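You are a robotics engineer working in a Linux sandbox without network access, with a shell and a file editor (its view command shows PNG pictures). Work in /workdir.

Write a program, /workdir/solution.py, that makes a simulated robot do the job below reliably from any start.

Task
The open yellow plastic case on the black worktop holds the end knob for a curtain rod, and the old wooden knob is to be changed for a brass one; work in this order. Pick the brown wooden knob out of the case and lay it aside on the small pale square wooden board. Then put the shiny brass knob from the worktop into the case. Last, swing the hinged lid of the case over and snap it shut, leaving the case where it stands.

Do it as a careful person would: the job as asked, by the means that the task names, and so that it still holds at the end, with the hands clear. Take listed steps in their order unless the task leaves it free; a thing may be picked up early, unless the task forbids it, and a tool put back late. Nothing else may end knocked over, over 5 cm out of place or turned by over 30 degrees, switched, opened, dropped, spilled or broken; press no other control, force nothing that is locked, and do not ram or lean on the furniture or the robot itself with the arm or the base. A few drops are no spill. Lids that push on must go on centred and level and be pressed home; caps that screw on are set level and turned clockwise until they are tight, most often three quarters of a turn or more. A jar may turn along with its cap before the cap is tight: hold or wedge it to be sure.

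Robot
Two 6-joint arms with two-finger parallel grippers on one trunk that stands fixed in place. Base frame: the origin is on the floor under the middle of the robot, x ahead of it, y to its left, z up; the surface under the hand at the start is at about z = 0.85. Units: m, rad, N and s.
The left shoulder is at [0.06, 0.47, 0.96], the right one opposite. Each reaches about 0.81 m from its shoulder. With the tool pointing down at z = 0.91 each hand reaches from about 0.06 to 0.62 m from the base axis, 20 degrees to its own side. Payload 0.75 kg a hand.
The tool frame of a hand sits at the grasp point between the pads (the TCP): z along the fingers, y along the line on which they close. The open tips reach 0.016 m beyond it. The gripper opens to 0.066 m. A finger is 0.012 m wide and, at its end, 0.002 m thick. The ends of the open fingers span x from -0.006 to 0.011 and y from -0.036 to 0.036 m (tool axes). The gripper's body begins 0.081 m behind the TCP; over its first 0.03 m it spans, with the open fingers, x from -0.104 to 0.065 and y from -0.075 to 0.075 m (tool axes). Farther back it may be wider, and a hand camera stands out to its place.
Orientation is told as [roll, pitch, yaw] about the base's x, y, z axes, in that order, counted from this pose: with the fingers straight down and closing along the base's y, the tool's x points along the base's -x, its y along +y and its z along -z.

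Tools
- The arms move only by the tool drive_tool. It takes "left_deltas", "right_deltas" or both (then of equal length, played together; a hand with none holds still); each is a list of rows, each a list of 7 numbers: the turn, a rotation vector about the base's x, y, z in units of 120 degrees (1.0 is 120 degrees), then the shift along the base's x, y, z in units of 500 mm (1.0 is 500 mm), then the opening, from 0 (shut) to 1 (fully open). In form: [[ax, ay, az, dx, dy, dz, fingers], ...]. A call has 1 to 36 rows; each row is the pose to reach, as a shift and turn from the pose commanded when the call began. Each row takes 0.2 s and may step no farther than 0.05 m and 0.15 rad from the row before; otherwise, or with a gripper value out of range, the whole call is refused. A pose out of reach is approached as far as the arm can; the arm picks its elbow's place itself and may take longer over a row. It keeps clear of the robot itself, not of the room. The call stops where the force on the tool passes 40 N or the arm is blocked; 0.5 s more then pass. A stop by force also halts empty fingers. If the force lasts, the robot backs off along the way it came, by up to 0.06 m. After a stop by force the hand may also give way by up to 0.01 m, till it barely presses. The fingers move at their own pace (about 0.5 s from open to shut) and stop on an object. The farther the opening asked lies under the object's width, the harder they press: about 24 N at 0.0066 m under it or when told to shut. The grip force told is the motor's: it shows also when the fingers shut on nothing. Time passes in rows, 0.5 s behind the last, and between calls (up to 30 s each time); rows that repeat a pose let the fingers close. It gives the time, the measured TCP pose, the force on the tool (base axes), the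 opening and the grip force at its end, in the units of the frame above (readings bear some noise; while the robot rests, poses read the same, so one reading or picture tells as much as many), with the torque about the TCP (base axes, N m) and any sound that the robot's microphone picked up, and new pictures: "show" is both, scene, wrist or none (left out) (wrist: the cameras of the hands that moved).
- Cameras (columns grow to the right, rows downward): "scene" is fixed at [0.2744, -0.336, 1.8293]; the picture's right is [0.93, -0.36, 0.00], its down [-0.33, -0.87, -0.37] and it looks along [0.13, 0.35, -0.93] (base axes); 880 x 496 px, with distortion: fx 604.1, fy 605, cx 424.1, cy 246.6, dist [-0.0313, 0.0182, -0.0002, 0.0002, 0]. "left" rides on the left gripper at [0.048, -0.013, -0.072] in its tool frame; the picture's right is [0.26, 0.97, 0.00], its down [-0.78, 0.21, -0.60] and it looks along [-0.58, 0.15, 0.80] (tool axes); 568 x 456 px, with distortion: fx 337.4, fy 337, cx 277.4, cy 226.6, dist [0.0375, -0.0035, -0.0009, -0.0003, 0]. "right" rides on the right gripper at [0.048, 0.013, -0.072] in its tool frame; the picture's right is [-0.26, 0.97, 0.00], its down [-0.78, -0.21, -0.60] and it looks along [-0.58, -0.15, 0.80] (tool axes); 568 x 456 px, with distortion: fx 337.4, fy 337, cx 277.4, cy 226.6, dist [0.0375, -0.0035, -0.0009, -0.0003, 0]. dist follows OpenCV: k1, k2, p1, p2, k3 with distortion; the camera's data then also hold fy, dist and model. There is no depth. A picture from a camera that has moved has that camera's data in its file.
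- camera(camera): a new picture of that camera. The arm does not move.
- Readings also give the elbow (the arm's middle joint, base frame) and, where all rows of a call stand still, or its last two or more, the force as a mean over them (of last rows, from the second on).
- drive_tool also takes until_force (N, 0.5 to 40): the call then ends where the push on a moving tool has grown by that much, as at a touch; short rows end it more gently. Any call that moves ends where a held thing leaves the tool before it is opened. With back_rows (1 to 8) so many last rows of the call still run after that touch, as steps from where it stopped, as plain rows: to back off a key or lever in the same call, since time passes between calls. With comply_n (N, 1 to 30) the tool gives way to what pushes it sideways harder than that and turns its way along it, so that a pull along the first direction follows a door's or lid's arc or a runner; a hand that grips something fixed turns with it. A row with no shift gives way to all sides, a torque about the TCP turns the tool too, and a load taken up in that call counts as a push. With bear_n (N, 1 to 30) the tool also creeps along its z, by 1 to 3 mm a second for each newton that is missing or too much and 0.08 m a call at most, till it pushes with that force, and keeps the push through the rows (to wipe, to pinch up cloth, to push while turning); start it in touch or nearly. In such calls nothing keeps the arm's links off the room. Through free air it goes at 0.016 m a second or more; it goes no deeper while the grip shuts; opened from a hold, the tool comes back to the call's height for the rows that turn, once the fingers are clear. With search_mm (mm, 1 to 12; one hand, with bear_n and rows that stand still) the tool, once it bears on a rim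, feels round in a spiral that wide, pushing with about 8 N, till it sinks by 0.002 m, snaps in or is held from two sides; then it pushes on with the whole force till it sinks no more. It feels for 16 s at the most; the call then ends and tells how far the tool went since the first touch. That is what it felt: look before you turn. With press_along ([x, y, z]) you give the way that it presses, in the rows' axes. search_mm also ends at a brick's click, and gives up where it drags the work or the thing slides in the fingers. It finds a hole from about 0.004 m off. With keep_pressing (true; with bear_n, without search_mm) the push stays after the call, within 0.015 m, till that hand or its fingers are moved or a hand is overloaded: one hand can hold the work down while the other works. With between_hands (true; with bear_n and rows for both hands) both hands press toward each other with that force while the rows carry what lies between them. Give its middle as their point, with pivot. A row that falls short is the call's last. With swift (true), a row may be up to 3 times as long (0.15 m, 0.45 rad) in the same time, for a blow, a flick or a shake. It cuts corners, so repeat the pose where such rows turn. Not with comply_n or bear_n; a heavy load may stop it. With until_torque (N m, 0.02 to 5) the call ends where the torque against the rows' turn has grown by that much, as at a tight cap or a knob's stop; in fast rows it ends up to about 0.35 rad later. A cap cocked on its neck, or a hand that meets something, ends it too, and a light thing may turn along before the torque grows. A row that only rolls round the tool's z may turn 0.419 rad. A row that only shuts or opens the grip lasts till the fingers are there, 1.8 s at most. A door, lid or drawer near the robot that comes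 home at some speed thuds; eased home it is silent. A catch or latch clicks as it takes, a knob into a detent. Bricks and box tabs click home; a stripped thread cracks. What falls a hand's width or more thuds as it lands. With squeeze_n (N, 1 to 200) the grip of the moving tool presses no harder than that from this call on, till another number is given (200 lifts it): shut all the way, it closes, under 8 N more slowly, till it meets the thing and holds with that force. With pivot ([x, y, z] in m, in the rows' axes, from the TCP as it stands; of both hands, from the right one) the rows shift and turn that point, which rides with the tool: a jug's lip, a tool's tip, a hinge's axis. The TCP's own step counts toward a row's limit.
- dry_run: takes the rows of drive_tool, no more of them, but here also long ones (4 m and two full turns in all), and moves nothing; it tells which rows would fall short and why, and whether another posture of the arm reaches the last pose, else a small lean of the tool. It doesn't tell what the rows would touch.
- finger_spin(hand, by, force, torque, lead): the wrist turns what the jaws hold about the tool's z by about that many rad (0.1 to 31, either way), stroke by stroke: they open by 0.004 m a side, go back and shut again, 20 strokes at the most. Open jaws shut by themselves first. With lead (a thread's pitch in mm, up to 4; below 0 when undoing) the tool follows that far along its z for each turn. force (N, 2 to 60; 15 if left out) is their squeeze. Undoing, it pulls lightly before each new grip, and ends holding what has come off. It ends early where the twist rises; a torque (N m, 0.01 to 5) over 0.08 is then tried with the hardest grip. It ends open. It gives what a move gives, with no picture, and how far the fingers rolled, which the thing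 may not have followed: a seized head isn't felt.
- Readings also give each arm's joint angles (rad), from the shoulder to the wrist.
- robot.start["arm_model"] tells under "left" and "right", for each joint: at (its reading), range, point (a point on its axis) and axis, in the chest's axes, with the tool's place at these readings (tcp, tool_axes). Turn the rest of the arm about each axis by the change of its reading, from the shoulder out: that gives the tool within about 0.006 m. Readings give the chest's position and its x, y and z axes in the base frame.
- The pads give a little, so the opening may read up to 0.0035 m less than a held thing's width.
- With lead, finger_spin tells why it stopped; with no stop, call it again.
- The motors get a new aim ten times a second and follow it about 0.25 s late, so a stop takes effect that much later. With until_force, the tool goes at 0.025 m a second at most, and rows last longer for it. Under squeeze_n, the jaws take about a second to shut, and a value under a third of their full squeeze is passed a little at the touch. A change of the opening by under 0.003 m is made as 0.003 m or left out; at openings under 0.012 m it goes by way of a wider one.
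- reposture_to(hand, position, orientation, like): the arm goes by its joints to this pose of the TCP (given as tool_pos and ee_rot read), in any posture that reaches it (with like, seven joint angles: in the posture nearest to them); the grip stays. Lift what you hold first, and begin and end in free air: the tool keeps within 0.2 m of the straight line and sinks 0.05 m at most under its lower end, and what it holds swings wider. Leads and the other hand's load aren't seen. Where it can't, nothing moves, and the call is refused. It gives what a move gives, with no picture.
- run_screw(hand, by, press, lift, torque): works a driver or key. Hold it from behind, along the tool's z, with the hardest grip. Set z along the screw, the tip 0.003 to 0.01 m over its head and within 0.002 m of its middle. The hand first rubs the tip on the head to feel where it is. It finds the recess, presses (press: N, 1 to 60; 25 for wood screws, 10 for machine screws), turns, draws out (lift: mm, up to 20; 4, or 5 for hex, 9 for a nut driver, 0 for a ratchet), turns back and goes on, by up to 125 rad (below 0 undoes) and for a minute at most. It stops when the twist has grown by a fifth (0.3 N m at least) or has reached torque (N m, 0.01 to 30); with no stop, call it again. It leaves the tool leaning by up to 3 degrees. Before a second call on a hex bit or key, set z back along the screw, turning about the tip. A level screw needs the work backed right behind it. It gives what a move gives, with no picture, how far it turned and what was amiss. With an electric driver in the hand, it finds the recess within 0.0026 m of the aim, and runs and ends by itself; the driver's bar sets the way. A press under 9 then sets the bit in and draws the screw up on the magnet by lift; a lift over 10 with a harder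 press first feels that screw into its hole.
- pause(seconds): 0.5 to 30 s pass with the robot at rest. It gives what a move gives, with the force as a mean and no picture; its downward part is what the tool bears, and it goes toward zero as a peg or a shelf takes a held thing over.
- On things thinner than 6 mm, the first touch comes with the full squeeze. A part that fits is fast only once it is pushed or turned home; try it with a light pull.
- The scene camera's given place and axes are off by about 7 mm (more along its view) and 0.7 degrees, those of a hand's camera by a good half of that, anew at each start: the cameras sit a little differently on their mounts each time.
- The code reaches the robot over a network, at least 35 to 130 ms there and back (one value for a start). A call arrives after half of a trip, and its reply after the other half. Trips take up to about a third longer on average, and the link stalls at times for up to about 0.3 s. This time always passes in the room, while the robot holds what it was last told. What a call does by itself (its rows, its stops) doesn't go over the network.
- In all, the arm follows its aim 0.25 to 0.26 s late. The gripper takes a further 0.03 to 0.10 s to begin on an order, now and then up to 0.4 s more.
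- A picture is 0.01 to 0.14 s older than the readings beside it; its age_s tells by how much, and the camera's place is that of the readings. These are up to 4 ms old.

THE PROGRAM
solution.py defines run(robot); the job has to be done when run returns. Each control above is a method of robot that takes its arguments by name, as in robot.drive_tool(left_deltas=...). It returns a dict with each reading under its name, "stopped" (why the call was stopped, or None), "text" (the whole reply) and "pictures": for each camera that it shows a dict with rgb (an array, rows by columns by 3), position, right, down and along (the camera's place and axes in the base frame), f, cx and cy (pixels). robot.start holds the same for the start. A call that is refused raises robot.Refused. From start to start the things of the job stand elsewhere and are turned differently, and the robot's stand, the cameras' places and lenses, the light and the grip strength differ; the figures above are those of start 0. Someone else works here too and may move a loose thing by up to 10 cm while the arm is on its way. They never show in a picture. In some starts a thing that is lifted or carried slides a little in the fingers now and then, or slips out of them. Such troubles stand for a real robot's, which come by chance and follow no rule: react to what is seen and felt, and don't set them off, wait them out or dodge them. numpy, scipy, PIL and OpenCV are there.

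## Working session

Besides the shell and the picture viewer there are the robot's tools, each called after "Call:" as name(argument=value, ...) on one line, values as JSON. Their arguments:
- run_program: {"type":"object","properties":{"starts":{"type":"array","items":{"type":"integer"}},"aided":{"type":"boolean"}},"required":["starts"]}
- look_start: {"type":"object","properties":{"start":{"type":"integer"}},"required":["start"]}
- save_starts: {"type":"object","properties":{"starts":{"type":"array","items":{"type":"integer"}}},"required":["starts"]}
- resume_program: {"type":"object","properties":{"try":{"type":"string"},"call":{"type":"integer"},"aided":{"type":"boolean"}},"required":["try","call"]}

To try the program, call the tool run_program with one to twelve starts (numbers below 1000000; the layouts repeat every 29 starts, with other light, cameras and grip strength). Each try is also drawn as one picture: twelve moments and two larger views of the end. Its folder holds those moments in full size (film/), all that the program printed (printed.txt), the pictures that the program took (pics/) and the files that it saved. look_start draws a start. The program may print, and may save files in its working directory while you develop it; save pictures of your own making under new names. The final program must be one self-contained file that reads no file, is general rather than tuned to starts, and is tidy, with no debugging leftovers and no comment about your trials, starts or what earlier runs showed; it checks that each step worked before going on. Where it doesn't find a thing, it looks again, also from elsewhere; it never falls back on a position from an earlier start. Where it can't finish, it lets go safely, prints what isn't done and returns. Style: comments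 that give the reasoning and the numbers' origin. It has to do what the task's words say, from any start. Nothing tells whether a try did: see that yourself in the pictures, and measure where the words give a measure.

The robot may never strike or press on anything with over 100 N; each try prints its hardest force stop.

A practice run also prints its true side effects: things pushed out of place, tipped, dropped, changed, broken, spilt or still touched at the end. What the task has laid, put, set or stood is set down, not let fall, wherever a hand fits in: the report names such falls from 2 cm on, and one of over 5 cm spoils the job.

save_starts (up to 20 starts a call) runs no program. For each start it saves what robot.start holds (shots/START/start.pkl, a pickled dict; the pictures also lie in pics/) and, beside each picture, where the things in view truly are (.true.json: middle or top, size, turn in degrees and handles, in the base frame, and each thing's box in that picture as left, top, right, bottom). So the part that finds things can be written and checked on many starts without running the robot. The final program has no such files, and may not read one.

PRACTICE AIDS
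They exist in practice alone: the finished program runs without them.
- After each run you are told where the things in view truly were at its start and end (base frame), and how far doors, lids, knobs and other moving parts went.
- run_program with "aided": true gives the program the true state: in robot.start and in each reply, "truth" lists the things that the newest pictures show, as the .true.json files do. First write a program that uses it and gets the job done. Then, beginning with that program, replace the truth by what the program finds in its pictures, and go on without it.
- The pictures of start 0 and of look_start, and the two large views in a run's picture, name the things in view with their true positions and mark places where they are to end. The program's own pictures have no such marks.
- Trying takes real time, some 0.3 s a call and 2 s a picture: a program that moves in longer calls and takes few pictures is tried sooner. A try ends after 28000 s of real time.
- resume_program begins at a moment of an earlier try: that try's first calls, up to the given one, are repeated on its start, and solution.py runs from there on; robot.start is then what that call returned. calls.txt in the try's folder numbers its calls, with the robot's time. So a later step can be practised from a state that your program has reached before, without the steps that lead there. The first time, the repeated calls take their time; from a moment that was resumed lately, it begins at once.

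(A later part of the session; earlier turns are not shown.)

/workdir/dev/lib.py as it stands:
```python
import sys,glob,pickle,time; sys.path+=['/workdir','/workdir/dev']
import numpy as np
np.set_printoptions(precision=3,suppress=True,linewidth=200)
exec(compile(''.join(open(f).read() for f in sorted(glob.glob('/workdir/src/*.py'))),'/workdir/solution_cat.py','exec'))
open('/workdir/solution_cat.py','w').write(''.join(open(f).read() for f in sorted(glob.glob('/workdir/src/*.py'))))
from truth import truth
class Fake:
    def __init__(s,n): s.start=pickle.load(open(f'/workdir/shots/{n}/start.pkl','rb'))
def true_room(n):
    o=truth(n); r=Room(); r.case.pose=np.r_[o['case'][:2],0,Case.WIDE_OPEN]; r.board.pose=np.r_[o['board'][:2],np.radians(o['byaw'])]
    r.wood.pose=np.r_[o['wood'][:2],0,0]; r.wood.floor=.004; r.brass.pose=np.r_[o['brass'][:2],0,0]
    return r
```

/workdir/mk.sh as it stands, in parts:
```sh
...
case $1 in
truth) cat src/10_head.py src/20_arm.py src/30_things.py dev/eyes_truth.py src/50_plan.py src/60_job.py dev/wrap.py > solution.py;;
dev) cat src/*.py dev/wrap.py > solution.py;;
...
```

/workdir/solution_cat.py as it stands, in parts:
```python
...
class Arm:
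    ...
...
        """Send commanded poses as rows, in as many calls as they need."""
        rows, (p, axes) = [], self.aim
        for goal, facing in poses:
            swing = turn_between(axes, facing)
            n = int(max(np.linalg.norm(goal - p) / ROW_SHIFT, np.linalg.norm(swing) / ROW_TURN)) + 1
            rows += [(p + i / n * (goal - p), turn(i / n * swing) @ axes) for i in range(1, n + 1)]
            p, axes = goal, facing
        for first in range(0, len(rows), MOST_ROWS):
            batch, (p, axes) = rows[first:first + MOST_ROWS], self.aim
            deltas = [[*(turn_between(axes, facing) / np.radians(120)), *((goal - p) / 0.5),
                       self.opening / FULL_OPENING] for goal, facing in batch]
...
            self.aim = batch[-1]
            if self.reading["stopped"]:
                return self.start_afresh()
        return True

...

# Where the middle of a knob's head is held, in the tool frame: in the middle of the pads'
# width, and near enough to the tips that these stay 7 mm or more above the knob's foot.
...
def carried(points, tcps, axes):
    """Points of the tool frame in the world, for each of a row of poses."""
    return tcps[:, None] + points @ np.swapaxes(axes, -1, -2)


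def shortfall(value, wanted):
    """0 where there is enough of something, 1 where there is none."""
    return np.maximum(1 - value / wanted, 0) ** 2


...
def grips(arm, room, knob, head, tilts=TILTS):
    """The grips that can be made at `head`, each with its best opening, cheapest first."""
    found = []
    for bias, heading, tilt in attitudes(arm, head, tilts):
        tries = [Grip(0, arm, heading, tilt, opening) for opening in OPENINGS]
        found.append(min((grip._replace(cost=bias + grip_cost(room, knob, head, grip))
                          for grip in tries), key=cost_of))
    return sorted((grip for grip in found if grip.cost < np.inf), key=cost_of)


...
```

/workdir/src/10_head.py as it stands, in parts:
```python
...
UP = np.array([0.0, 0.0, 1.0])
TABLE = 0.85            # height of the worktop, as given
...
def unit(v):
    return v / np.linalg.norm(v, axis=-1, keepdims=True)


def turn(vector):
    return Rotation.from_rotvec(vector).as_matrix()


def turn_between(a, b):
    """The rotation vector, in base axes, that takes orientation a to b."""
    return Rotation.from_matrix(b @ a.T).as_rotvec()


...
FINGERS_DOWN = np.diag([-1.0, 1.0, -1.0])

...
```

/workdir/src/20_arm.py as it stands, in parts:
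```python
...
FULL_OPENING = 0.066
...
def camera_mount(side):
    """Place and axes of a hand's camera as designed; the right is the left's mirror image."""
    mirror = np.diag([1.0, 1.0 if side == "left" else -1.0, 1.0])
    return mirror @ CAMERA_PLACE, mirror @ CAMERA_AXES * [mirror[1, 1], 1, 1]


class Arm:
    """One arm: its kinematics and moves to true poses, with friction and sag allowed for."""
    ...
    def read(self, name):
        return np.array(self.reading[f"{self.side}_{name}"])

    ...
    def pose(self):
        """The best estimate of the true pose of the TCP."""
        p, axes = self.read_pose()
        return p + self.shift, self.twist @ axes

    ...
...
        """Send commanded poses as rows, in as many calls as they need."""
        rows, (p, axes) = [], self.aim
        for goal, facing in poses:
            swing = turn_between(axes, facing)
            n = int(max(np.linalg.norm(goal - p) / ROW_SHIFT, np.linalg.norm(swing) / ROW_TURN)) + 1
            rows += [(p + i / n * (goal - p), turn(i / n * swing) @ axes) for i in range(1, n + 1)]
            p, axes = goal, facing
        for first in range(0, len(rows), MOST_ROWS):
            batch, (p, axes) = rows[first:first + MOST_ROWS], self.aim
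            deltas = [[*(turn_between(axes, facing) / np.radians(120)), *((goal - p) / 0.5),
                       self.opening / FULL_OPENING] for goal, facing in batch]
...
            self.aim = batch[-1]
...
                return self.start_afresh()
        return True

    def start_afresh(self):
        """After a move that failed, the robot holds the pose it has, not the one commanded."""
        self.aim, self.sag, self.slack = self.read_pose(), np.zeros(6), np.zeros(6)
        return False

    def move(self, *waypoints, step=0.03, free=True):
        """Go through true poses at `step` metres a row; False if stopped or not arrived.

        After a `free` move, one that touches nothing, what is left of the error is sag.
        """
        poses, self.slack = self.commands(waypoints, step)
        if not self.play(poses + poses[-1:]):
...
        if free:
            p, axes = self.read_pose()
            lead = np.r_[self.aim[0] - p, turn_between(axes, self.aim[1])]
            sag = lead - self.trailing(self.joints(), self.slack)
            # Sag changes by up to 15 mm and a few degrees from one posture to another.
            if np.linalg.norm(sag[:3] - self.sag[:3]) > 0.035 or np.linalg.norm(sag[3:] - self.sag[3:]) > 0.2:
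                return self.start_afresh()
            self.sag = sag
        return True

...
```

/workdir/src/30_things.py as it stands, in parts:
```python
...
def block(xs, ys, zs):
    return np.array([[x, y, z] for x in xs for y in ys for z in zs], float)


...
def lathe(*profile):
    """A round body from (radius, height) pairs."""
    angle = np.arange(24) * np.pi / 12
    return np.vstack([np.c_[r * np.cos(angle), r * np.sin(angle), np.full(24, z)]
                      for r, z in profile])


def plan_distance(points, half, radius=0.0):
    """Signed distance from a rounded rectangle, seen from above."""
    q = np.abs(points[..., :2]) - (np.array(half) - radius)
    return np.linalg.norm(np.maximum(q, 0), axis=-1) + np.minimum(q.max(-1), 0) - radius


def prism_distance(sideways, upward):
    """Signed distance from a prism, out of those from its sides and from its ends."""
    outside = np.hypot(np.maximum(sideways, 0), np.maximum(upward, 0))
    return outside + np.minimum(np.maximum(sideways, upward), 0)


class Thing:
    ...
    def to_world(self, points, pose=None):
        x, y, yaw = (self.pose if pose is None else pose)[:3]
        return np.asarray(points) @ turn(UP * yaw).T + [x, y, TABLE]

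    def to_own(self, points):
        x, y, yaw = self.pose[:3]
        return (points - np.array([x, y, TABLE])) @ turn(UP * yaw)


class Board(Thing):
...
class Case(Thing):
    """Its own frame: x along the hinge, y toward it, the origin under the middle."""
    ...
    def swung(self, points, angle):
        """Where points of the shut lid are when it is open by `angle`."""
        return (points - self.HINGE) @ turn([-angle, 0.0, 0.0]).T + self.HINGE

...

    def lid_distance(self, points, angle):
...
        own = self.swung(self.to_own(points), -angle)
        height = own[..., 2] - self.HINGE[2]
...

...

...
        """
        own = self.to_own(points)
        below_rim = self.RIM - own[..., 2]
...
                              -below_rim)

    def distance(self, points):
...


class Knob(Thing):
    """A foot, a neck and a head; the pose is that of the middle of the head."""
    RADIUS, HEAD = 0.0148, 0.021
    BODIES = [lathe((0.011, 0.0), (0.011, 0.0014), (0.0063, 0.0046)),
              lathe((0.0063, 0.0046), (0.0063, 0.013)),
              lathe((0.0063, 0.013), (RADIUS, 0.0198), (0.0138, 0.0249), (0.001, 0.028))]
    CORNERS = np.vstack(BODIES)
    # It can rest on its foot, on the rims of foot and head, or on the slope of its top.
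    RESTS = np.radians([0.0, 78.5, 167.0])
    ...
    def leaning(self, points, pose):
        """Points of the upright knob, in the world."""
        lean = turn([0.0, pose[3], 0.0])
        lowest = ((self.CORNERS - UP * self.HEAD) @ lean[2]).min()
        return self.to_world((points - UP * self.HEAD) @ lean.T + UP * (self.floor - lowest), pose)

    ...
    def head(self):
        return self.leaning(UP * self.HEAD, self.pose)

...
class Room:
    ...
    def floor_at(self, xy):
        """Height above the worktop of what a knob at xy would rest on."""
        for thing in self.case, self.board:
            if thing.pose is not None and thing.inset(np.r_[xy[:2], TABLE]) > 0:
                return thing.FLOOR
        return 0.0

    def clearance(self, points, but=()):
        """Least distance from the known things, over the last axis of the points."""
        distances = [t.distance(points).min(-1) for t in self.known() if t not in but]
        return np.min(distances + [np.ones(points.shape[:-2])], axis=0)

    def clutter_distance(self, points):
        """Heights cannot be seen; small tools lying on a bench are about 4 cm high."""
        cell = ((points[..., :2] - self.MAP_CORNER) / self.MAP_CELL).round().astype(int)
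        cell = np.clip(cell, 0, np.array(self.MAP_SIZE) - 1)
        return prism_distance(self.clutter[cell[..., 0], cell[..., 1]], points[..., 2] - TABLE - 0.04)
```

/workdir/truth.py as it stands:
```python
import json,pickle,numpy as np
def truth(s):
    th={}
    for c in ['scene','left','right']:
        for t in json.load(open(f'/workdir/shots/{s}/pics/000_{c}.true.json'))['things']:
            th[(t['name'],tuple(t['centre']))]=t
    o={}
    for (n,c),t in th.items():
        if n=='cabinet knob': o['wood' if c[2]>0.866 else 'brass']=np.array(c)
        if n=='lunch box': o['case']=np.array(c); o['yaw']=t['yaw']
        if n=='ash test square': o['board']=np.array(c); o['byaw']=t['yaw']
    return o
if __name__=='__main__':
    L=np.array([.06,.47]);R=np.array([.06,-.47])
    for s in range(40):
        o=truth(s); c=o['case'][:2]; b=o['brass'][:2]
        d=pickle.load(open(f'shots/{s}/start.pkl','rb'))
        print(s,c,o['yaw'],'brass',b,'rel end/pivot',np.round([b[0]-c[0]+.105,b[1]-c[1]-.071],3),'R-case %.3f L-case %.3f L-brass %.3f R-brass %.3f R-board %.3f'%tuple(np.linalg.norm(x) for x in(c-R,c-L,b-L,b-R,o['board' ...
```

View /tmp/m.jpg

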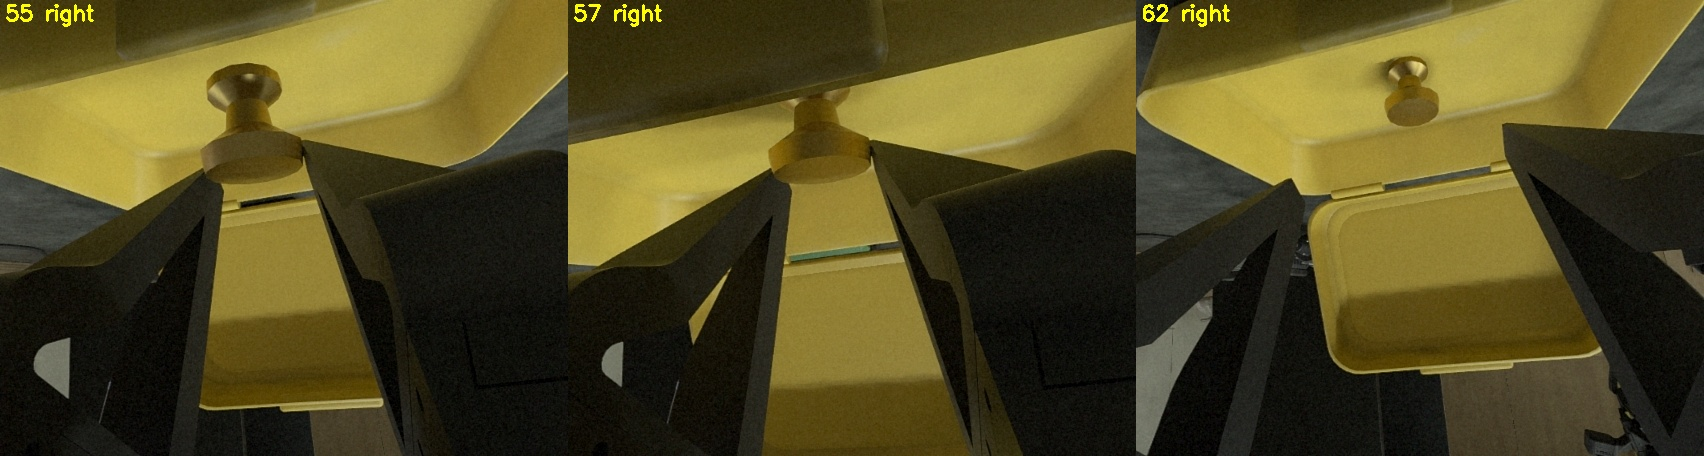

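```bash
cd /workdir; python3 - <<'E'
s=open('src/10_head.py').read()
s=s[:s.index('def attitude')]+'''def attitude(heading, tilt, roll=0.0):
    """Tool axes with the fingers leaning by `tilt` toward `heading`, and by `roll` sideways."""
    return Rotation.from_euler("yxz", [-tilt, roll, heading]).as_matrix() @ FINGERS_DOWN


'''
open('src/10_head.py','w').write(s)

s=open('src/20_arm.py').read()
s=s.replace('''            if self.reading["stopped"]:
                return self.start_afresh()''','''            if self.reading["stopped"] or "out of reach" in self.reading["text"]:
                return self.start_afresh()''')
s=s.replace('''        if not self.play(poses + poses[-1:]):
            return False
''','''        if not self.play(poses + poses[-1:]):
            # At full stretch the last few millimetres may be missing, which does no harm.
            miss = np.linalg.norm(self.pose()[0] - waypoints[-1][0])
            return not self.reading["stopped"] and miss < 0.012
''')
open('src/20_arm.py','w').write(s)

s=open('src/30_things.py').read()
old=s[s.index("    def lid_distance"):s.index("class Knob")]
new='''    def lid_distance(self, points, angle):
        """From the lid, a shell 30 mm deep; its skin is taken as 6 mm thick to be safe."""
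        own = self.swung(self.to_own(points), -angle)
        height = own[..., 2] - self.HINGE[2]
        side = plan_distance(own, self.HALF, self.CORNER) + np.clip(height, 0, 0.03) / 6
        return np.maximum(prism_distance(side, np.abs(height - 0.015) - 0.015),
                          np.minimum(-side, 0.03 - height) - 0.006)

    def wall_distance(self, points, keep=None):
        """From the walls, which are 3 mm thick and lean out by 1 in 6.

        For points that have to `keep` "in" or "out", all that lies beyond a wall is solid.
        """
        own = self.to_own(points)
        below_rim = self.RIM - own[..., 2]
        outside = plan_distance(own, self.HALF, self.CORNER) + np.maximum(below_rim, 0) / 6
        inside = -outside - 0.003
        return prism_distance({"in": inside, "out": outside, None: np.maximum(inside, outside)}[keep],
                              -below_rim)

    def distance(self, points):
        return np.minimum(self.wall_distance(points), self.lid_distance(points, self.pose[3]))


'''
s=s.replace(old,new)
open('src/30_things.py','w').write(s)
E
cat > src/50_plan.py <<'E'
# ------------------------------------------------------------------------------ planning
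# Every choice is the cheapest of many tries. Costs are scaled so that 1 is a small
# drawback, 5 a tight squeeze and inf what cannot be done.

# Where the middle of a knob's head is held, in the tool frame: in the middle of the pads'
# width, and near enough to the tips that these stay 9 mm or more above the knob's foot.
HOLD = np.array([0.0035, 0.0, 0.006])
FINGERTIP = np.array([0.004, 0.0, 0.016])
STAND_OFF = 0.11                    # a grasp is approached along the fingers from this far
OPENINGS = (0.066, 0.054, 0.044, 0.038)
HEADINGS = np.radians(np.arange(-100, 101, 10))         # counted from straight out
# At more than 60 degrees the camera, on the underside of the hand, meets the worktop.
TILTS = np.radians([0, 10, 20, 26, 32, 36, 40, 44, 48, 52, 56, 60])
# A knob gripped askew leans by as much; it rights itself from up to 30 degrees.
ROLLS = np.radians([0, -15, 15])
SLANTS = [(tilt, roll) for tilt in TILTS for roll in ROLLS]
LEVEL = [(tilt, 0.0) for tilt in TILTS]

Grip = namedtuple("Grip", "cost arm heading slant opening")


def cost_of(option):
    return option[0]


@lru_cache(maxsize=None)
def finger_points(opening):
    """Points along the fingers' edges, in the tool frame, measured in pictures from the side."""
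    z = np.r_[np.linspace(0.016, -0.056, 13), -0.068, -0.081]
    levels = [-0.081, -0.055, -0.02, 0.006, 0.016]
    front = np.interp(z, levels, [-0.03, -0.025, -0.014, -0.006, -0.001])
    back = np.interp(z, levels, [0.03, 0.027, 0.017, 0.011, 0.01])
    thickness = np.interp(z, levels, [0.03, 0.024, 0.017, 0.0065, 0.002])
    finger = np.vstack([np.c_[x, opening / 2 + part * thickness, z]
                        for x in (front, back) for part in (0, 1)])
    return np.vstack([finger, finger * [1, -1, 1]])


@lru_cache(maxsize=None)
def body_points(side):
    """Points over the rest of the hand: the rails, the camera, the bracket and the wrist."""
    rails = block(np.linspace(-0.03, 0.03, 5), np.linspace(-0.075, 0.075, 13), [-0.081, -0.11])
    place, axes = camera_mount(side)
    camera = block([-0.01, 0.0, 0.01], [-0.01, 0.0, 0.01], [-0.02, -0.01, 0.0]) @ axes.T + place
    bracket = block(np.linspace(-0.104, -0.04, 5), [-0.025, 0.0, 0.025], [-0.096, -0.113, -0.13])
    wrist = lathe(*[(0.04, level) for level in np.linspace(-0.13, -0.23, 6)])[::3]
    return np.vstack([rails, camera, bracket, wrist])


def hand_points(arm, opening):
    return np.vstack([finger_points(opening), body_points(arm.side)])


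def carried(points, tcps, axes):
    """Points of the tool frame in the world, for each of a row of poses."""
    return tcps[:, None] + points @ np.swapaxes(axes, -1, -2)


def shortfall(value, wanted):
    """0 where there is enough of something, 1 where there is none."""
    return np.maximum(1 - value / wanted, 0) ** 2


def strain(arm, room, tcps, axes):
    """How awkward a row of poses is for the arm, with its elbow up."""
    fingers = axes[..., 2]
    span = tcps - arm.hand_length * fingers - arm.shoulder      # from shoulder to wrist
    reach = np.linalg.norm(span, axis=1, keepdims=True)
    spare = arm.upper_arm + arm.forearm - reach.max()
    # Folded more, the elbow is at its stop, and over the shoulder the arm would spin round.
    if spare < 0.004 or reach.min() < 0.22 or np.linalg.norm(span[:, :2], axis=1).min() < 0.14:
        return np.inf
    out = span / reach
    along = (arm.upper_arm ** 2 - arm.forearm ** 2 + reach ** 2) / (2 * reach)
    lift = unit(UP - out * out[:, 2:]) * np.sqrt(arm.upper_arm ** 2 - along ** 2)
    forearm = span - (out * along + lift)
    bend = np.arccos((unit(forearm) * fingers).sum(1))
    wrist_axis = unit(np.cross(forearm, fingers))
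    forearm_roll = np.arccos(np.clip((wrist_axis * unit(np.cross(UP, out))).sum(1), -1, 1))
    hand_roll = np.arccos(np.clip((wrist_axis * axes[..., 1]).sum(1), -1, 1))
    # With a straight wrist the two rolls line up and swing wildly. The bend's stop is at
    # 2.2 rad and those of the rolls at 3.05 rad. The forearm is 4 cm in radius.
    middle = (arm.shoulder + span)[:, None] - np.linspace(0, 0.6, 7)[:, None] * forearm[:, None]
    free = room.clearance(middle).min() - 0.04
    if (bend.min() < 0.25 or bend.max() > 2.19 or forearm_roll.max() > 2.4
            or hand_roll.max() > 2.75 or free < 0.008):
        return np.inf
    return 2 * shortfall(spare, 0.05) + 4 * shortfall(bend.min(), 0.8) + 6 * shortfall(free, 0.035)


def attitudes(arm, point, slants=LEVEL):
    """All (cost, heading, slant) worth trying; upright fingers and a calm wrist are best."""
    outward = np.arctan2(*(point - arm.shoulder)[1::-1])
    return [(0.8 * tilt ** 2 + 0.15 * aside ** 2 + 8 * abs(roll), outward + aside, (tilt, roll))
            for aside in HEADINGS for tilt, roll in slants]


def grip_costs(arm, room, knob, head, axes):
    """Cost, for each opening, of taking the knob or letting it go with its head at `head`."""
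    never = np.full(len(OPENINGS), np.inf)
    backs = np.r_[np.arange(0, 0.05, 0.008), 0.06, 0.075, 0.09, STAND_OFF][:, None] * axes[:, 2]
    tcps = head - axes @ HOLD - backs
    cost = strain(arm, room, tcps, axes)
    if cost == np.inf:
        return never
    # To a hand that works on the board, the board is a floor and not an obstacle.
    floor = room.floor_at(head)
    but = [knob, room.board] if floor == Board.FLOOR else [knob]
    body = carried(body_points(arm.side), tcps, axes)
    free = min(room.clearance(body, but).min(), body[..., 2].min() - TABLE - floor + 0.004)
    # The knob leaves along the fingers, too; it may already stand close to a wall.
    load = knob.leaning(Knob.CORNERS[::3], knob.pose) - knob.head() + head - backs[:, None]
    load_free = room.clearance(load, but)
    if free < 0.003 or load_free.min() < min(load_free[0], 0.002) - 0.002:
        return never
    cost += 6 * shortfall(free, 0.022) + 2 * shortfall(load_free[3:].min(), 0.015)
    costs = []
    for opening in OPENINGS:
        points = finger_points(opening)
        fingers = carried(points, tcps, axes)
        wall = room.case.wall_distance(fingers, "in" if floor == Case.FLOOR else "out")
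        free = min(room.clearance(fingers, but + [room.case]).min(),
                   room.case.lid_distance(fingers, room.case.pose[3]).min())
        # The tips must get past a wall. The wedges behind them may brush it at a pinch:
        # that only slides the light case, or the knob in it, by a few millimetres.
        tips = wall[:, points[:, 2] > 0.012].min()
        costs.append(np.inf if free < 0.002 or tips < 0.002 or wall.min() < -0.006 else
                     5 * shortfall(min(free, wall.min()), 0.018) + 40 * (FULL_OPENING - opening)
                     + 2 * shortfall(room.clutter_distance(np.hstack([fingers, body])).min() + 0.01, 0.04))
    return cost + np.array(costs)


def grips(arm, room, knob, head, slants):
    """The grips that can be made at `head`, each with its best opening, cheapest first."""
    found = []
    for bias, heading, slant in attitudes(arm, head, slants):
        costs = grip_costs(arm, room, knob, head, attitude(heading, *slant))
        if costs.min() < np.inf:
            found.append(Grip(bias + costs.min(), arm, heading, slant, OPENINGS[costs.argmin()]))
    return sorted(found, key=cost_of)


def route(arm, room, start, goal, load=None):
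    """(cost, waypoints) between two poses: straight, over the case or round its near end.

    With a knob in the hand a low way is better, for the knob may slip.
    """
    points = hand_points(arm, arm.opening if load is None else 2 * Knob.RADIUS)
    if load is not None:
        points = np.vstack([points, (Knob.CORNERS[::5] - UP * Knob.HEAD) @ start[1] + HOLD])
    detours = []
    if room.case.pose is not None:
        detours = list(room.case.to_world(block([-0.16, -0.2], [0.0, 0.08, 0.16], [0.0])))
    halfway = turn(turn_between(start[1], goal[1]) / 2) @ start[1]
    options = []
    for height in TABLE + np.array([0.06, 0.08, 0.1, 0.12, 0.15, 0.18, 0.22, 0.26]):
        # The hand rises and sinks halfway between the vertical and the line of its fingers.
        ends = [(p + (UP - axes[:, 2]) * max(height - p[2], 0) / (1 - axes[2, 2]), axes)
                for p, axes in (start, goal)]
        level = (ends[0][0][2] + ends[1][0][2]) / 2
        for middle in [[]] + [[(np.r_[spot[:2], level], halfway)] for spot in detours]:
            way = [pose for pose in (ends[0], *middle, ends[1])
                   if min(np.linalg.norm(pose[0] - end[0]) for end in (start, goal)) > 0.003]
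            options.append((way_cost(arm, room, [start, *way, goal], points, load), [*way, goal]))
    return min(options, key=cost_of)


def way_cost(arm, room, way, points, load):
    tcps, axes = [], []
    for (p, facing), (q, to) in zip(way, way[1:]):
        swing = turn_between(facing, to)
        steps = int(max(np.linalg.norm(q - p) / 0.015, np.linalg.norm(swing) / 0.1)) + 1
        parts = np.arange(1, steps + 1)[:, None] / steps
        tcps.append(p + parts * (q - p))
        axes.append(turn(parts * swing) @ facing)
    tcps, axes = np.vstack(tcps), np.vstack(axes)
    cost = strain(arm, room, tcps, axes)
    if cost == np.inf:
        return cost
    hand = carried(points, tcps, axes)
    free = np.minimum(room.clearance(hand, [load]), hand[..., 2].min(1) - TABLE)
    # The ends are given; the way between them is to be no tighter than they are.
    if free.min() < min(free[0], free[-1], 0.014) - 0.002:
        return np.inf
    # The arm strays from a long move by up to 15 mm, so twice that is kept clear.
    return (cost + shortfall(free, 0.035).sum() + 0.03 * len(tcps)
            + 0.3 * shortfall(room.clutter_distance(hand).min(1), 0.04).sum()
            + (0 if load is None else 10 * (tcps[:, 2].max() - TABLE)))


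E
cat > /tmp/t3.py <<'E'
import sys; sys.path.append('/workdir/dev')
from lib import *
for n in map(int,sys.argv[1:]):
    rb=Fake(n); arms=[Arm(rb,'left'),Arm(rb,'right')]; r=true_room(n); r.brass.pose=None; print('case',r.case.pose[:2])
    for dx,dy in((0,0),(.07,0),(.064,.025),(.05,.037),(.064,-.025),(.053,-.037),(-.07,0),(-.05,.037),(-.05,-.037)):
        r.wood.pose[:2]=r.case.pose[:2]+[dx,dy]; G=sorted(sum([grips(a,r,r.wood,r.wood.head(),SLANTS) for a in arms],[]),key=cost_of); row=[]
        for g in G[:1]+[g for g in G if g.slant[1]==0][:1]:
            row.append('%s%4.1f h%4d t%2d r%3d o%d'%(g.arm.side[0],g.cost,np.degrees(g.heading),*np.degrees(g.slant).round(),g.opening*1e3))
        print('%6.3f %6.3f'%(dx,dy),' | '.join(row))
E
(time python3 /tmp/t3.py 9 1 6 > /tmp/o1) 2>&1 | grep real & python3 /tmp/t3.py 18 8 > /tmp/o2; wait; cat /tmp/o1 /tmp/o2
```

```text
real	0m37.227s
case [ 0.5 -0.1]
 0.000  0.000 r 0.1 h  60 t20 r  0 o66 | r 0.1 h  60 t20 r  0 o66
 0.070  0.000 r 0.7 h   5 t26 r  0 o66 | r 0.7 h   5 t26 r  0 o66
 0.064  0.025 r 1.7 h  38 t32 r  0 o38 | r 1.7 h  38 t32 r  0 o38
 0.050  0.037 r 1.7 h  79 t32 r  0 o54 | r 1.7 h  79 t32 r  0 o54
 0.064 -0.025 r 2.5 h -15 t32 r  0 o38 | r 2.5 h -15 t32 r  0 o38
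 0.053 -0.037 r 3.4 h  84 t 0 r-15 o54 | r 5.6 h  74 t10 r  0 o38
-0.070  0.000 r 1.1 h   4 t 0 r  0 o66 | r 1.1 h   4 t 0 r  0 o66
-0.050  0.037 r 1.6 h  96 t32 r  0 o44 | r 1.6 h  96 t32 r  0 o44
-0.050 -0.037 r 1.3 h  90 t 0 r  0 o44 | r 1.3 h  90 t 0 r  0 o44
case [0.5 0. ]
 0.000  0.000 r 0.4 h  66 t26 r  0 o66 | r 0.4 h  66 t26 r  0 o66
 0.070  0.000 r 2.3 h  12 t44 r  0 o44 | r 2.3 h  12 t44 r  0 o44
 0.064  0.025 r 2.4 h  34 t44 r  0 o38 | r 2.4 h  34 t44 r  0 o38
 0.050  0.037 r 4.7 h  55 t40 r  0 o38 | r 4.7 h  55 t40 r  0 o38
 0.064 -0.025 r 4.6 h  71 t26 r-15 o38 | r 4.9 h  -8 t44 r  0 o38
 0.053 -0.037 r 6.1 h  81 t20 r-15 o54 | r 9.5 h  -8 t44 r  0 o38
-0.070  0.000 r 3.4 h  11 t10 r 15 o44 | r 3.5 h   1 t20 r  0 o66
-0.050  0.037 r 1.8 h  92 t32 r  0 o44 | r 1.8 h  92 t32 r  0 o44
-0.050 -0.037 r 2.9 h  87 t10 r  0 o38 | r 2.9 h  87 t10 r  0 o38
case [0.5  0.05]
 0.000  0.000 l 0.6 h  -3 t20 r  0 o66 | l 0.6 h  -3 t20 r  0 o66
 0.070  0.000 l 3.0 h  10 t48 r  0 o38 | l 3.0 h  10 t48 r  0 o38
 0.064  0.025 r 3.9 h  37 t48 r  0 o38 | r 3.9 h  37 t48 r  0 o38
 0.050  0.037 r 7.2 h  38 t48 r  0 o38 | r 7.2 h  38 t48 r  0 o38
 0.064 -0.025 l 4.4 h -11 t40 r  0 o38 | l 4.4 h -11 t40 r  0 o38
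 0.053 -0.037 l 7.8 h -12 t44 r  0 o38 | l 7.8 h -12 t44 r  0 o38
-0.070  0.000 l 1.7 h   1 t10 r  0 o66 | l 1.7 h   1 t10 r  0 o66
-0.050  0.037 r 3.4 h  85 t32 r  0 o38 | r 3.4 h  85 t32 r  0 o38
-0.050 -0.037 l 2.0 h -79 t20 r  0 o38 | l 2.0 h -79 t20 r  0 o38
case [0.55 0.  ]
 0.000  0.000 r 2.0 h  73 t32 r  0 o66 | r 2.0 h  73 t32 r  0 o66
 0.070  0.000 r 4.6 h  10 t52 r  0 o38 | r 4.6 h  10 t52 r  0 o38
 0.064  0.025 r 3.8 h  31 t48 r  0 o38 | r 3.8 h  31 t48 r  0 o38
 0.050  0.037 r 7.0 h  43 t48 r  0 o38 | r 7.0 h  43 t48 r  0 o38
 0.064 -0.025 r 7.5 h  68 t36 r-15 o44 | r 8.7 h  -1 t52 r  0 o38
 0.053 -0.037 r 9.9 h  68 t32 r-15 o66 | r12.4 h -11 t56 r  0 o38
-0.070  0.000 r 4.0 h   8 t10 r 15 o44 | r 5.2 h   8 t20 r  0 o66
-0.050  0.037 r 3.3 h  89 t32 r  0 o38 | r 3.3 h  89 t32 r  0 o38
-0.050 -0.037 r 5.3 h  84 t20 r  0 o54 | r 5.3 h  84 t20 r  0 o54
case [0.55 0.05]
 0.000  0.000 l 1.5 h   0 t26 r  0 o66 | l 1.5 h   0 t26 r  0 o66
 0.070  0.000 l 5.3 h   3 t48 r  0 o54 | l 5.3 h   3 t48 r  0 o54
 0.064  0.025 l 6.0 h  14 t48 r  0 o38 | l 6.0 h  14 t48 r  0 o38
 0.050  0.037 l 9.4 h  14 t44 r  0 o38 | l 9.4 h  14 t44 r  0 o38
 0.064 -0.025 l 5.6 h  -8 t52 r  0 o38 | l 5.6 h  -8 t52 r  0 o38
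 0.053 -0.037 l 9.6 h -10 t48 r  0 o38 | l 9.6 h -10 t48 r  0 o38
-0.070  0.000 l 3.8 h   5 t20 r  0 o66 | l 3.8 h   5 t20 r  0 o66
-0.050  0.037 r 7.0 h  41 t36 r  0 o38 | r 7.0 h  41 t36 r  0 o38
-0.050 -0.037 l 3.4 h -76 t20 r  0 o38 | l 3.4 h -76 t20 r  0 o38
```

```bash
cd /workdir; ls; ls src dev runs; cat mk.sh; cat src/10_head.py src/20_arm.py
```

```text
dev
dump.py
mk.sh
mont.py
pics
runs
shots
solution.py
solution_cat.py
src
start0
truth.py
dev:
base.py
calls.py
e1.py
e2.py
e3.py
eyes_truth.py
fing.pkl
fing.py
fit0.py
kin0.py
knobfit.py
lib.py
mlog.py
mpic.py
vis0.py
wrap.py

runs:
003_start0
004_start1
004_start33
004_start4
005_start0
008_start1
008_start17
009_start28
009_start33
009_start43
009_start46
009_start8
009_start9

src:
10_head.py
20_arm.py
30_things.py
50_plan.py
60_job.py
#!/bin/bash
# mk.sh truth|dev|final
cd /workdir
case $1 in
truth) cat src/10_head.py src/20_arm.py src/30_things.py dev/eyes_truth.py src/50_plan.py src/60_job.py dev/wrap.py > solution.py;;
dev) cat src/*.py dev/wrap.py > solution.py;;
final) cat src/*.py | grep -v '^ *log(' > solution.py;;
esac
python3 -c "import ast;ast.parse(open('solution.py').read())"
"""Change the knob in the yellow case and snap its lid shut.

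The fixed camera tells roughly where things are. Each hand camera is first calibrated on the
outline of its own fingers; after that, fitting the known shapes of the case, the board and
the knobs to a picture tells where the hand truly is among them, which the joint readings
tell only to some millimetres and degrees. Grasps are chosen by reach and by the room that
the whole hand has beside the case and its lid.
"""
from collections import namedtuple
from functools import lru_cache

import cv2
import numpy as np
from scipy.optimize import least_squares
from scipy.spatial.transform import Rotation

UP = np.array([0.0, 0.0, 1.0])
TABLE = 0.85            # height of the worktop, as given


class GiveUp(Exception):
    """A step cannot be finished; the text tells which."""


def unit(v):
    return v / np.linalg.norm(v, axis=-1, keepdims=True)


def turn(vector):
    return Rotation.from_rotvec(vector).as_matrix()


def turn_between(a, b):
    """The rotation vector, in base axes, that takes orientation a to b."""
    return Rotation.from_matrix(b @ a.T).as_rotvec()


def squared_up(matrix):
    """The nearest true rotation to axes that were rounded for printing."""
    u, _, v = np.linalg.svd(matrix)
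    return u @ v


FINGERS_DOWN = np.diag([-1.0, 1.0, -1.0])


def attitude(heading, tilt, roll=0.0):
    """Tool axes with the fingers leaning by `tilt` toward `heading`, and by `roll` sideways."""
    return Rotation.from_euler("yxz", [-tilt, roll, heading]).as_matrix() @ FINGERS_DOWN


# ------------------------------------------------------------------------------ the arms

JOINTS = [0, 1, 3, 4, 5, 6]         # the third entry of the readings is no joint on this arm
# How far each joint trails its command by friction (rad): half the step that a reversal
# of the command needs before the joint moves again.
FRICTION = np.array([0.0025, 0.017, 0.0065, 0.0035, 0.004, 0.001])
FULL_OPENING = 0.066
ROW_SHIFT, ROW_TURN, MOST_ROWS = 0.048, 0.145, 36       # just inside drive_tool's limits
# The left hand's camera in the tool frame: its place, and its right, down and along.
CAMERA_PLACE = np.array([0.0484, -0.0128, -0.0719])
CAMERA_AXES = squared_up(np.array([[0.256, 0.9667, 0.0], [-0.7758, 0.2054, -0.5966],
                                   [-0.5767, 0.1527, 0.8025]]).T)


def camera_mount(side):
    """Place and axes of a hand's camera as designed; the right is the left's mirror image."""
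    mirror = np.diag([1.0, 1.0 if side == "left" else -1.0, 1.0])
    return mirror @ CAMERA_PLACE, mirror @ CAMERA_AXES * [mirror[1, 1], 1, 1]


class Arm:
    """One arm: its kinematics and moves to true poses, with friction and sag allowed for."""

    def __init__(self, robot, side):
        self.robot, self.side = robot, side
        model = robot.start["arm_model"][side]
        chest = np.array(robot.start["chest position"])
        self.zero = np.array(model["at"])[JOINTS]
        self.limits = np.array(model["range"])[JOINTS]
        self.points = np.array(model["point"])[JOINTS] + chest
        self.axes = unit(np.array(model["axis"])[JOINTS])
        self.tcp = np.array(model["tcp"]) + chest
        self.tool = squared_up(np.array(model["tool_axes"]).T)
        self.shoulder, elbow, wrist = self.points[[1, 2, 4]]
        self.upper_arm = np.linalg.norm(elbow - self.shoulder)
        self.forearm = np.linalg.norm(wrist - elbow)
        self.hand_length = np.linalg.norm(self.tcp - wrist)
        self.reading = robot.start
        self.aim = self.read_pose()         # the pose last commanded
        self.sag = np.zeros(6)              # command minus reading, friction apart
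        self.slack = np.zeros(6)            # -1..1: the way that each joint last moved
        self.shift = np.zeros(3)            # true pose minus reading, as last seen
        self.twist = np.eye(3)
        self.opening = FULL_OPENING

    def read(self, name):
        return np.array(self.reading[f"{self.side}_{name}"])

    def read_pose(self):
        axes = Rotation.from_euler("xyz", self.read("ee_rot")).as_matrix() @ FINGERS_DOWN
        return self.read("tool_pos"), axes

    def pose(self):
        """The best estimate of the true pose of the TCP."""
        p, axes = self.read_pose()
        return p + self.shift, self.twist @ axes

    def joints(self):
        return self.read("joint angles")[JOINTS]

    def forward(self, q):
        """TCP, tool axes and Jacobian at the joint angles q."""
        spin, offset = np.eye(3), np.zeros(3)
        axes, points = [], []
        steps = turn(self.axes * (q - self.zero)[:, None])
        for axis, point, step in zip(self.axes, self.points, steps):
            axes.append(spin @ axis)
            points.append(spin @ point + offset)
            offset = offset + spin @ (point - step @ point)
            spin = spin @ step
        p, axes = spin @ self.tcp + offset, np.array(axes)
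        return p, spin @ self.tool, np.r_[np.cross(axes, p - np.array(points)).T, axes.T]

    def inverse(self, p, axes, q):
        """Joint angles near q for a pose; damped, so that a straight joint does no harm."""
        for _ in range(20):
            at, facing, jacobian = self.forward(q)
            miss = np.r_[p - at, turn_between(facing, axes)]
            if np.abs(miss).max() < 2e-4:
                break
            step = np.linalg.solve(jacobian.T @ jacobian + 2e-4 * np.eye(6), jacobian.T @ miss)
            q = q + np.clip(step, -0.3, 0.3)
        return q

    def trailing(self, q, slack):
        """Command minus pose (shift, turn) that friction asks for at q."""
        return self.forward(q)[2] @ (slack * FRICTION)

    def commands(self, waypoints, step):
        """Poses to command, row by row, so that the tool truly runs through the waypoints."""
        p, axes = self.read_pose()
        q, slack, poses = self.joints(), self.slack, []
        for goal, facing in waypoints:
            goal, facing = goal - self.shift, self.twist.T @ facing
            swing = turn_between(axes, facing)
            n = int(max(np.linalg.norm(goal - p) / step, np.linalg.norm(swing) / (3.5 * step))) + 1
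            for part in np.arange(1, n + 1) / n:
                at, way = p + part * (goal - p), turn(part * swing) @ axes
                q, before = self.inverse(at, way, q), q
                # A joint that has to move by 4 mrad is taken across its whole dead band.
                slack = np.clip(slack + (q - before) / 0.002, -1, 1)
                lead = self.sag + self.trailing(q, slack)
                poses.append((at + lead[:3], turn(lead[3:]) @ way))
            p, axes = goal, facing
        return poses, slack

    def play(self, poses):
        """Send commanded poses as rows, in as many calls as they need."""
        rows, (p, axes) = [], self.aim
        for goal, facing in poses:
            swing = turn_between(axes, facing)
            n = int(max(np.linalg.norm(goal - p) / ROW_SHIFT, np.linalg.norm(swing) / ROW_TURN)) + 1
            rows += [(p + i / n * (goal - p), turn(i / n * swing) @ axes) for i in range(1, n + 1)]
            p, axes = goal, facing
        for first in range(0, len(rows), MOST_ROWS):
            batch, (p, axes) = rows[first:first + MOST_ROWS], self.aim
            deltas = [[*(turn_between(axes, facing) / np.radians(120)), *((goal - p) / 0.5),
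                       self.opening / FULL_OPENING] for goal, facing in batch]
            self.reading = self.robot.drive_tool(**{f"{self.side}_deltas": deltas})
            self.aim = batch[-1]
            if self.reading["stopped"] or "out of reach" in self.reading["text"]:
                return self.start_afresh()
        return True

    def start_afresh(self):
        """After a move that failed, the robot holds the pose it has, not the one commanded."""
        self.aim, self.sag, self.slack = self.read_pose(), np.zeros(6), np.zeros(6)
        return False

    def move(self, *waypoints, step=0.03, free=True):
        """Go through true poses at `step` metres a row; False if stopped or not arrived.

        After a `free` move, one that touches nothing, what is left of the error is sag.
        """
        poses, self.slack = self.commands(waypoints, step)
        if not self.play(poses + poses[-1:]):
            # At full stretch the last few millimetres may be missing, which does no harm.
            miss = np.linalg.norm(self.pose()[0] - waypoints[-1][0])
            return not self.reading["stopped"] and miss < 0.012
        if free:
            p, axes = self.read_pose()
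            lead = np.r_[self.aim[0] - p, turn_between(axes, self.aim[1])]
            sag = lead - self.trailing(self.joints(), self.slack)
            # Sag changes by up to 15 mm and a few degrees from one posture to another.
            if np.linalg.norm(sag[:3] - self.sag[:3]) > 0.035 or np.linalg.norm(sag[3:] - self.sag[3:]) > 0.2:
                return self.start_afresh()
            self.sag = sag
        return True

    def set_fingers(self, opening):
        """Open or shut in place; four rows (0.8 s) outlast the fingers' 0.5 s of travel."""
        self.opening = opening
        return self.play([self.aim] * 4)
```

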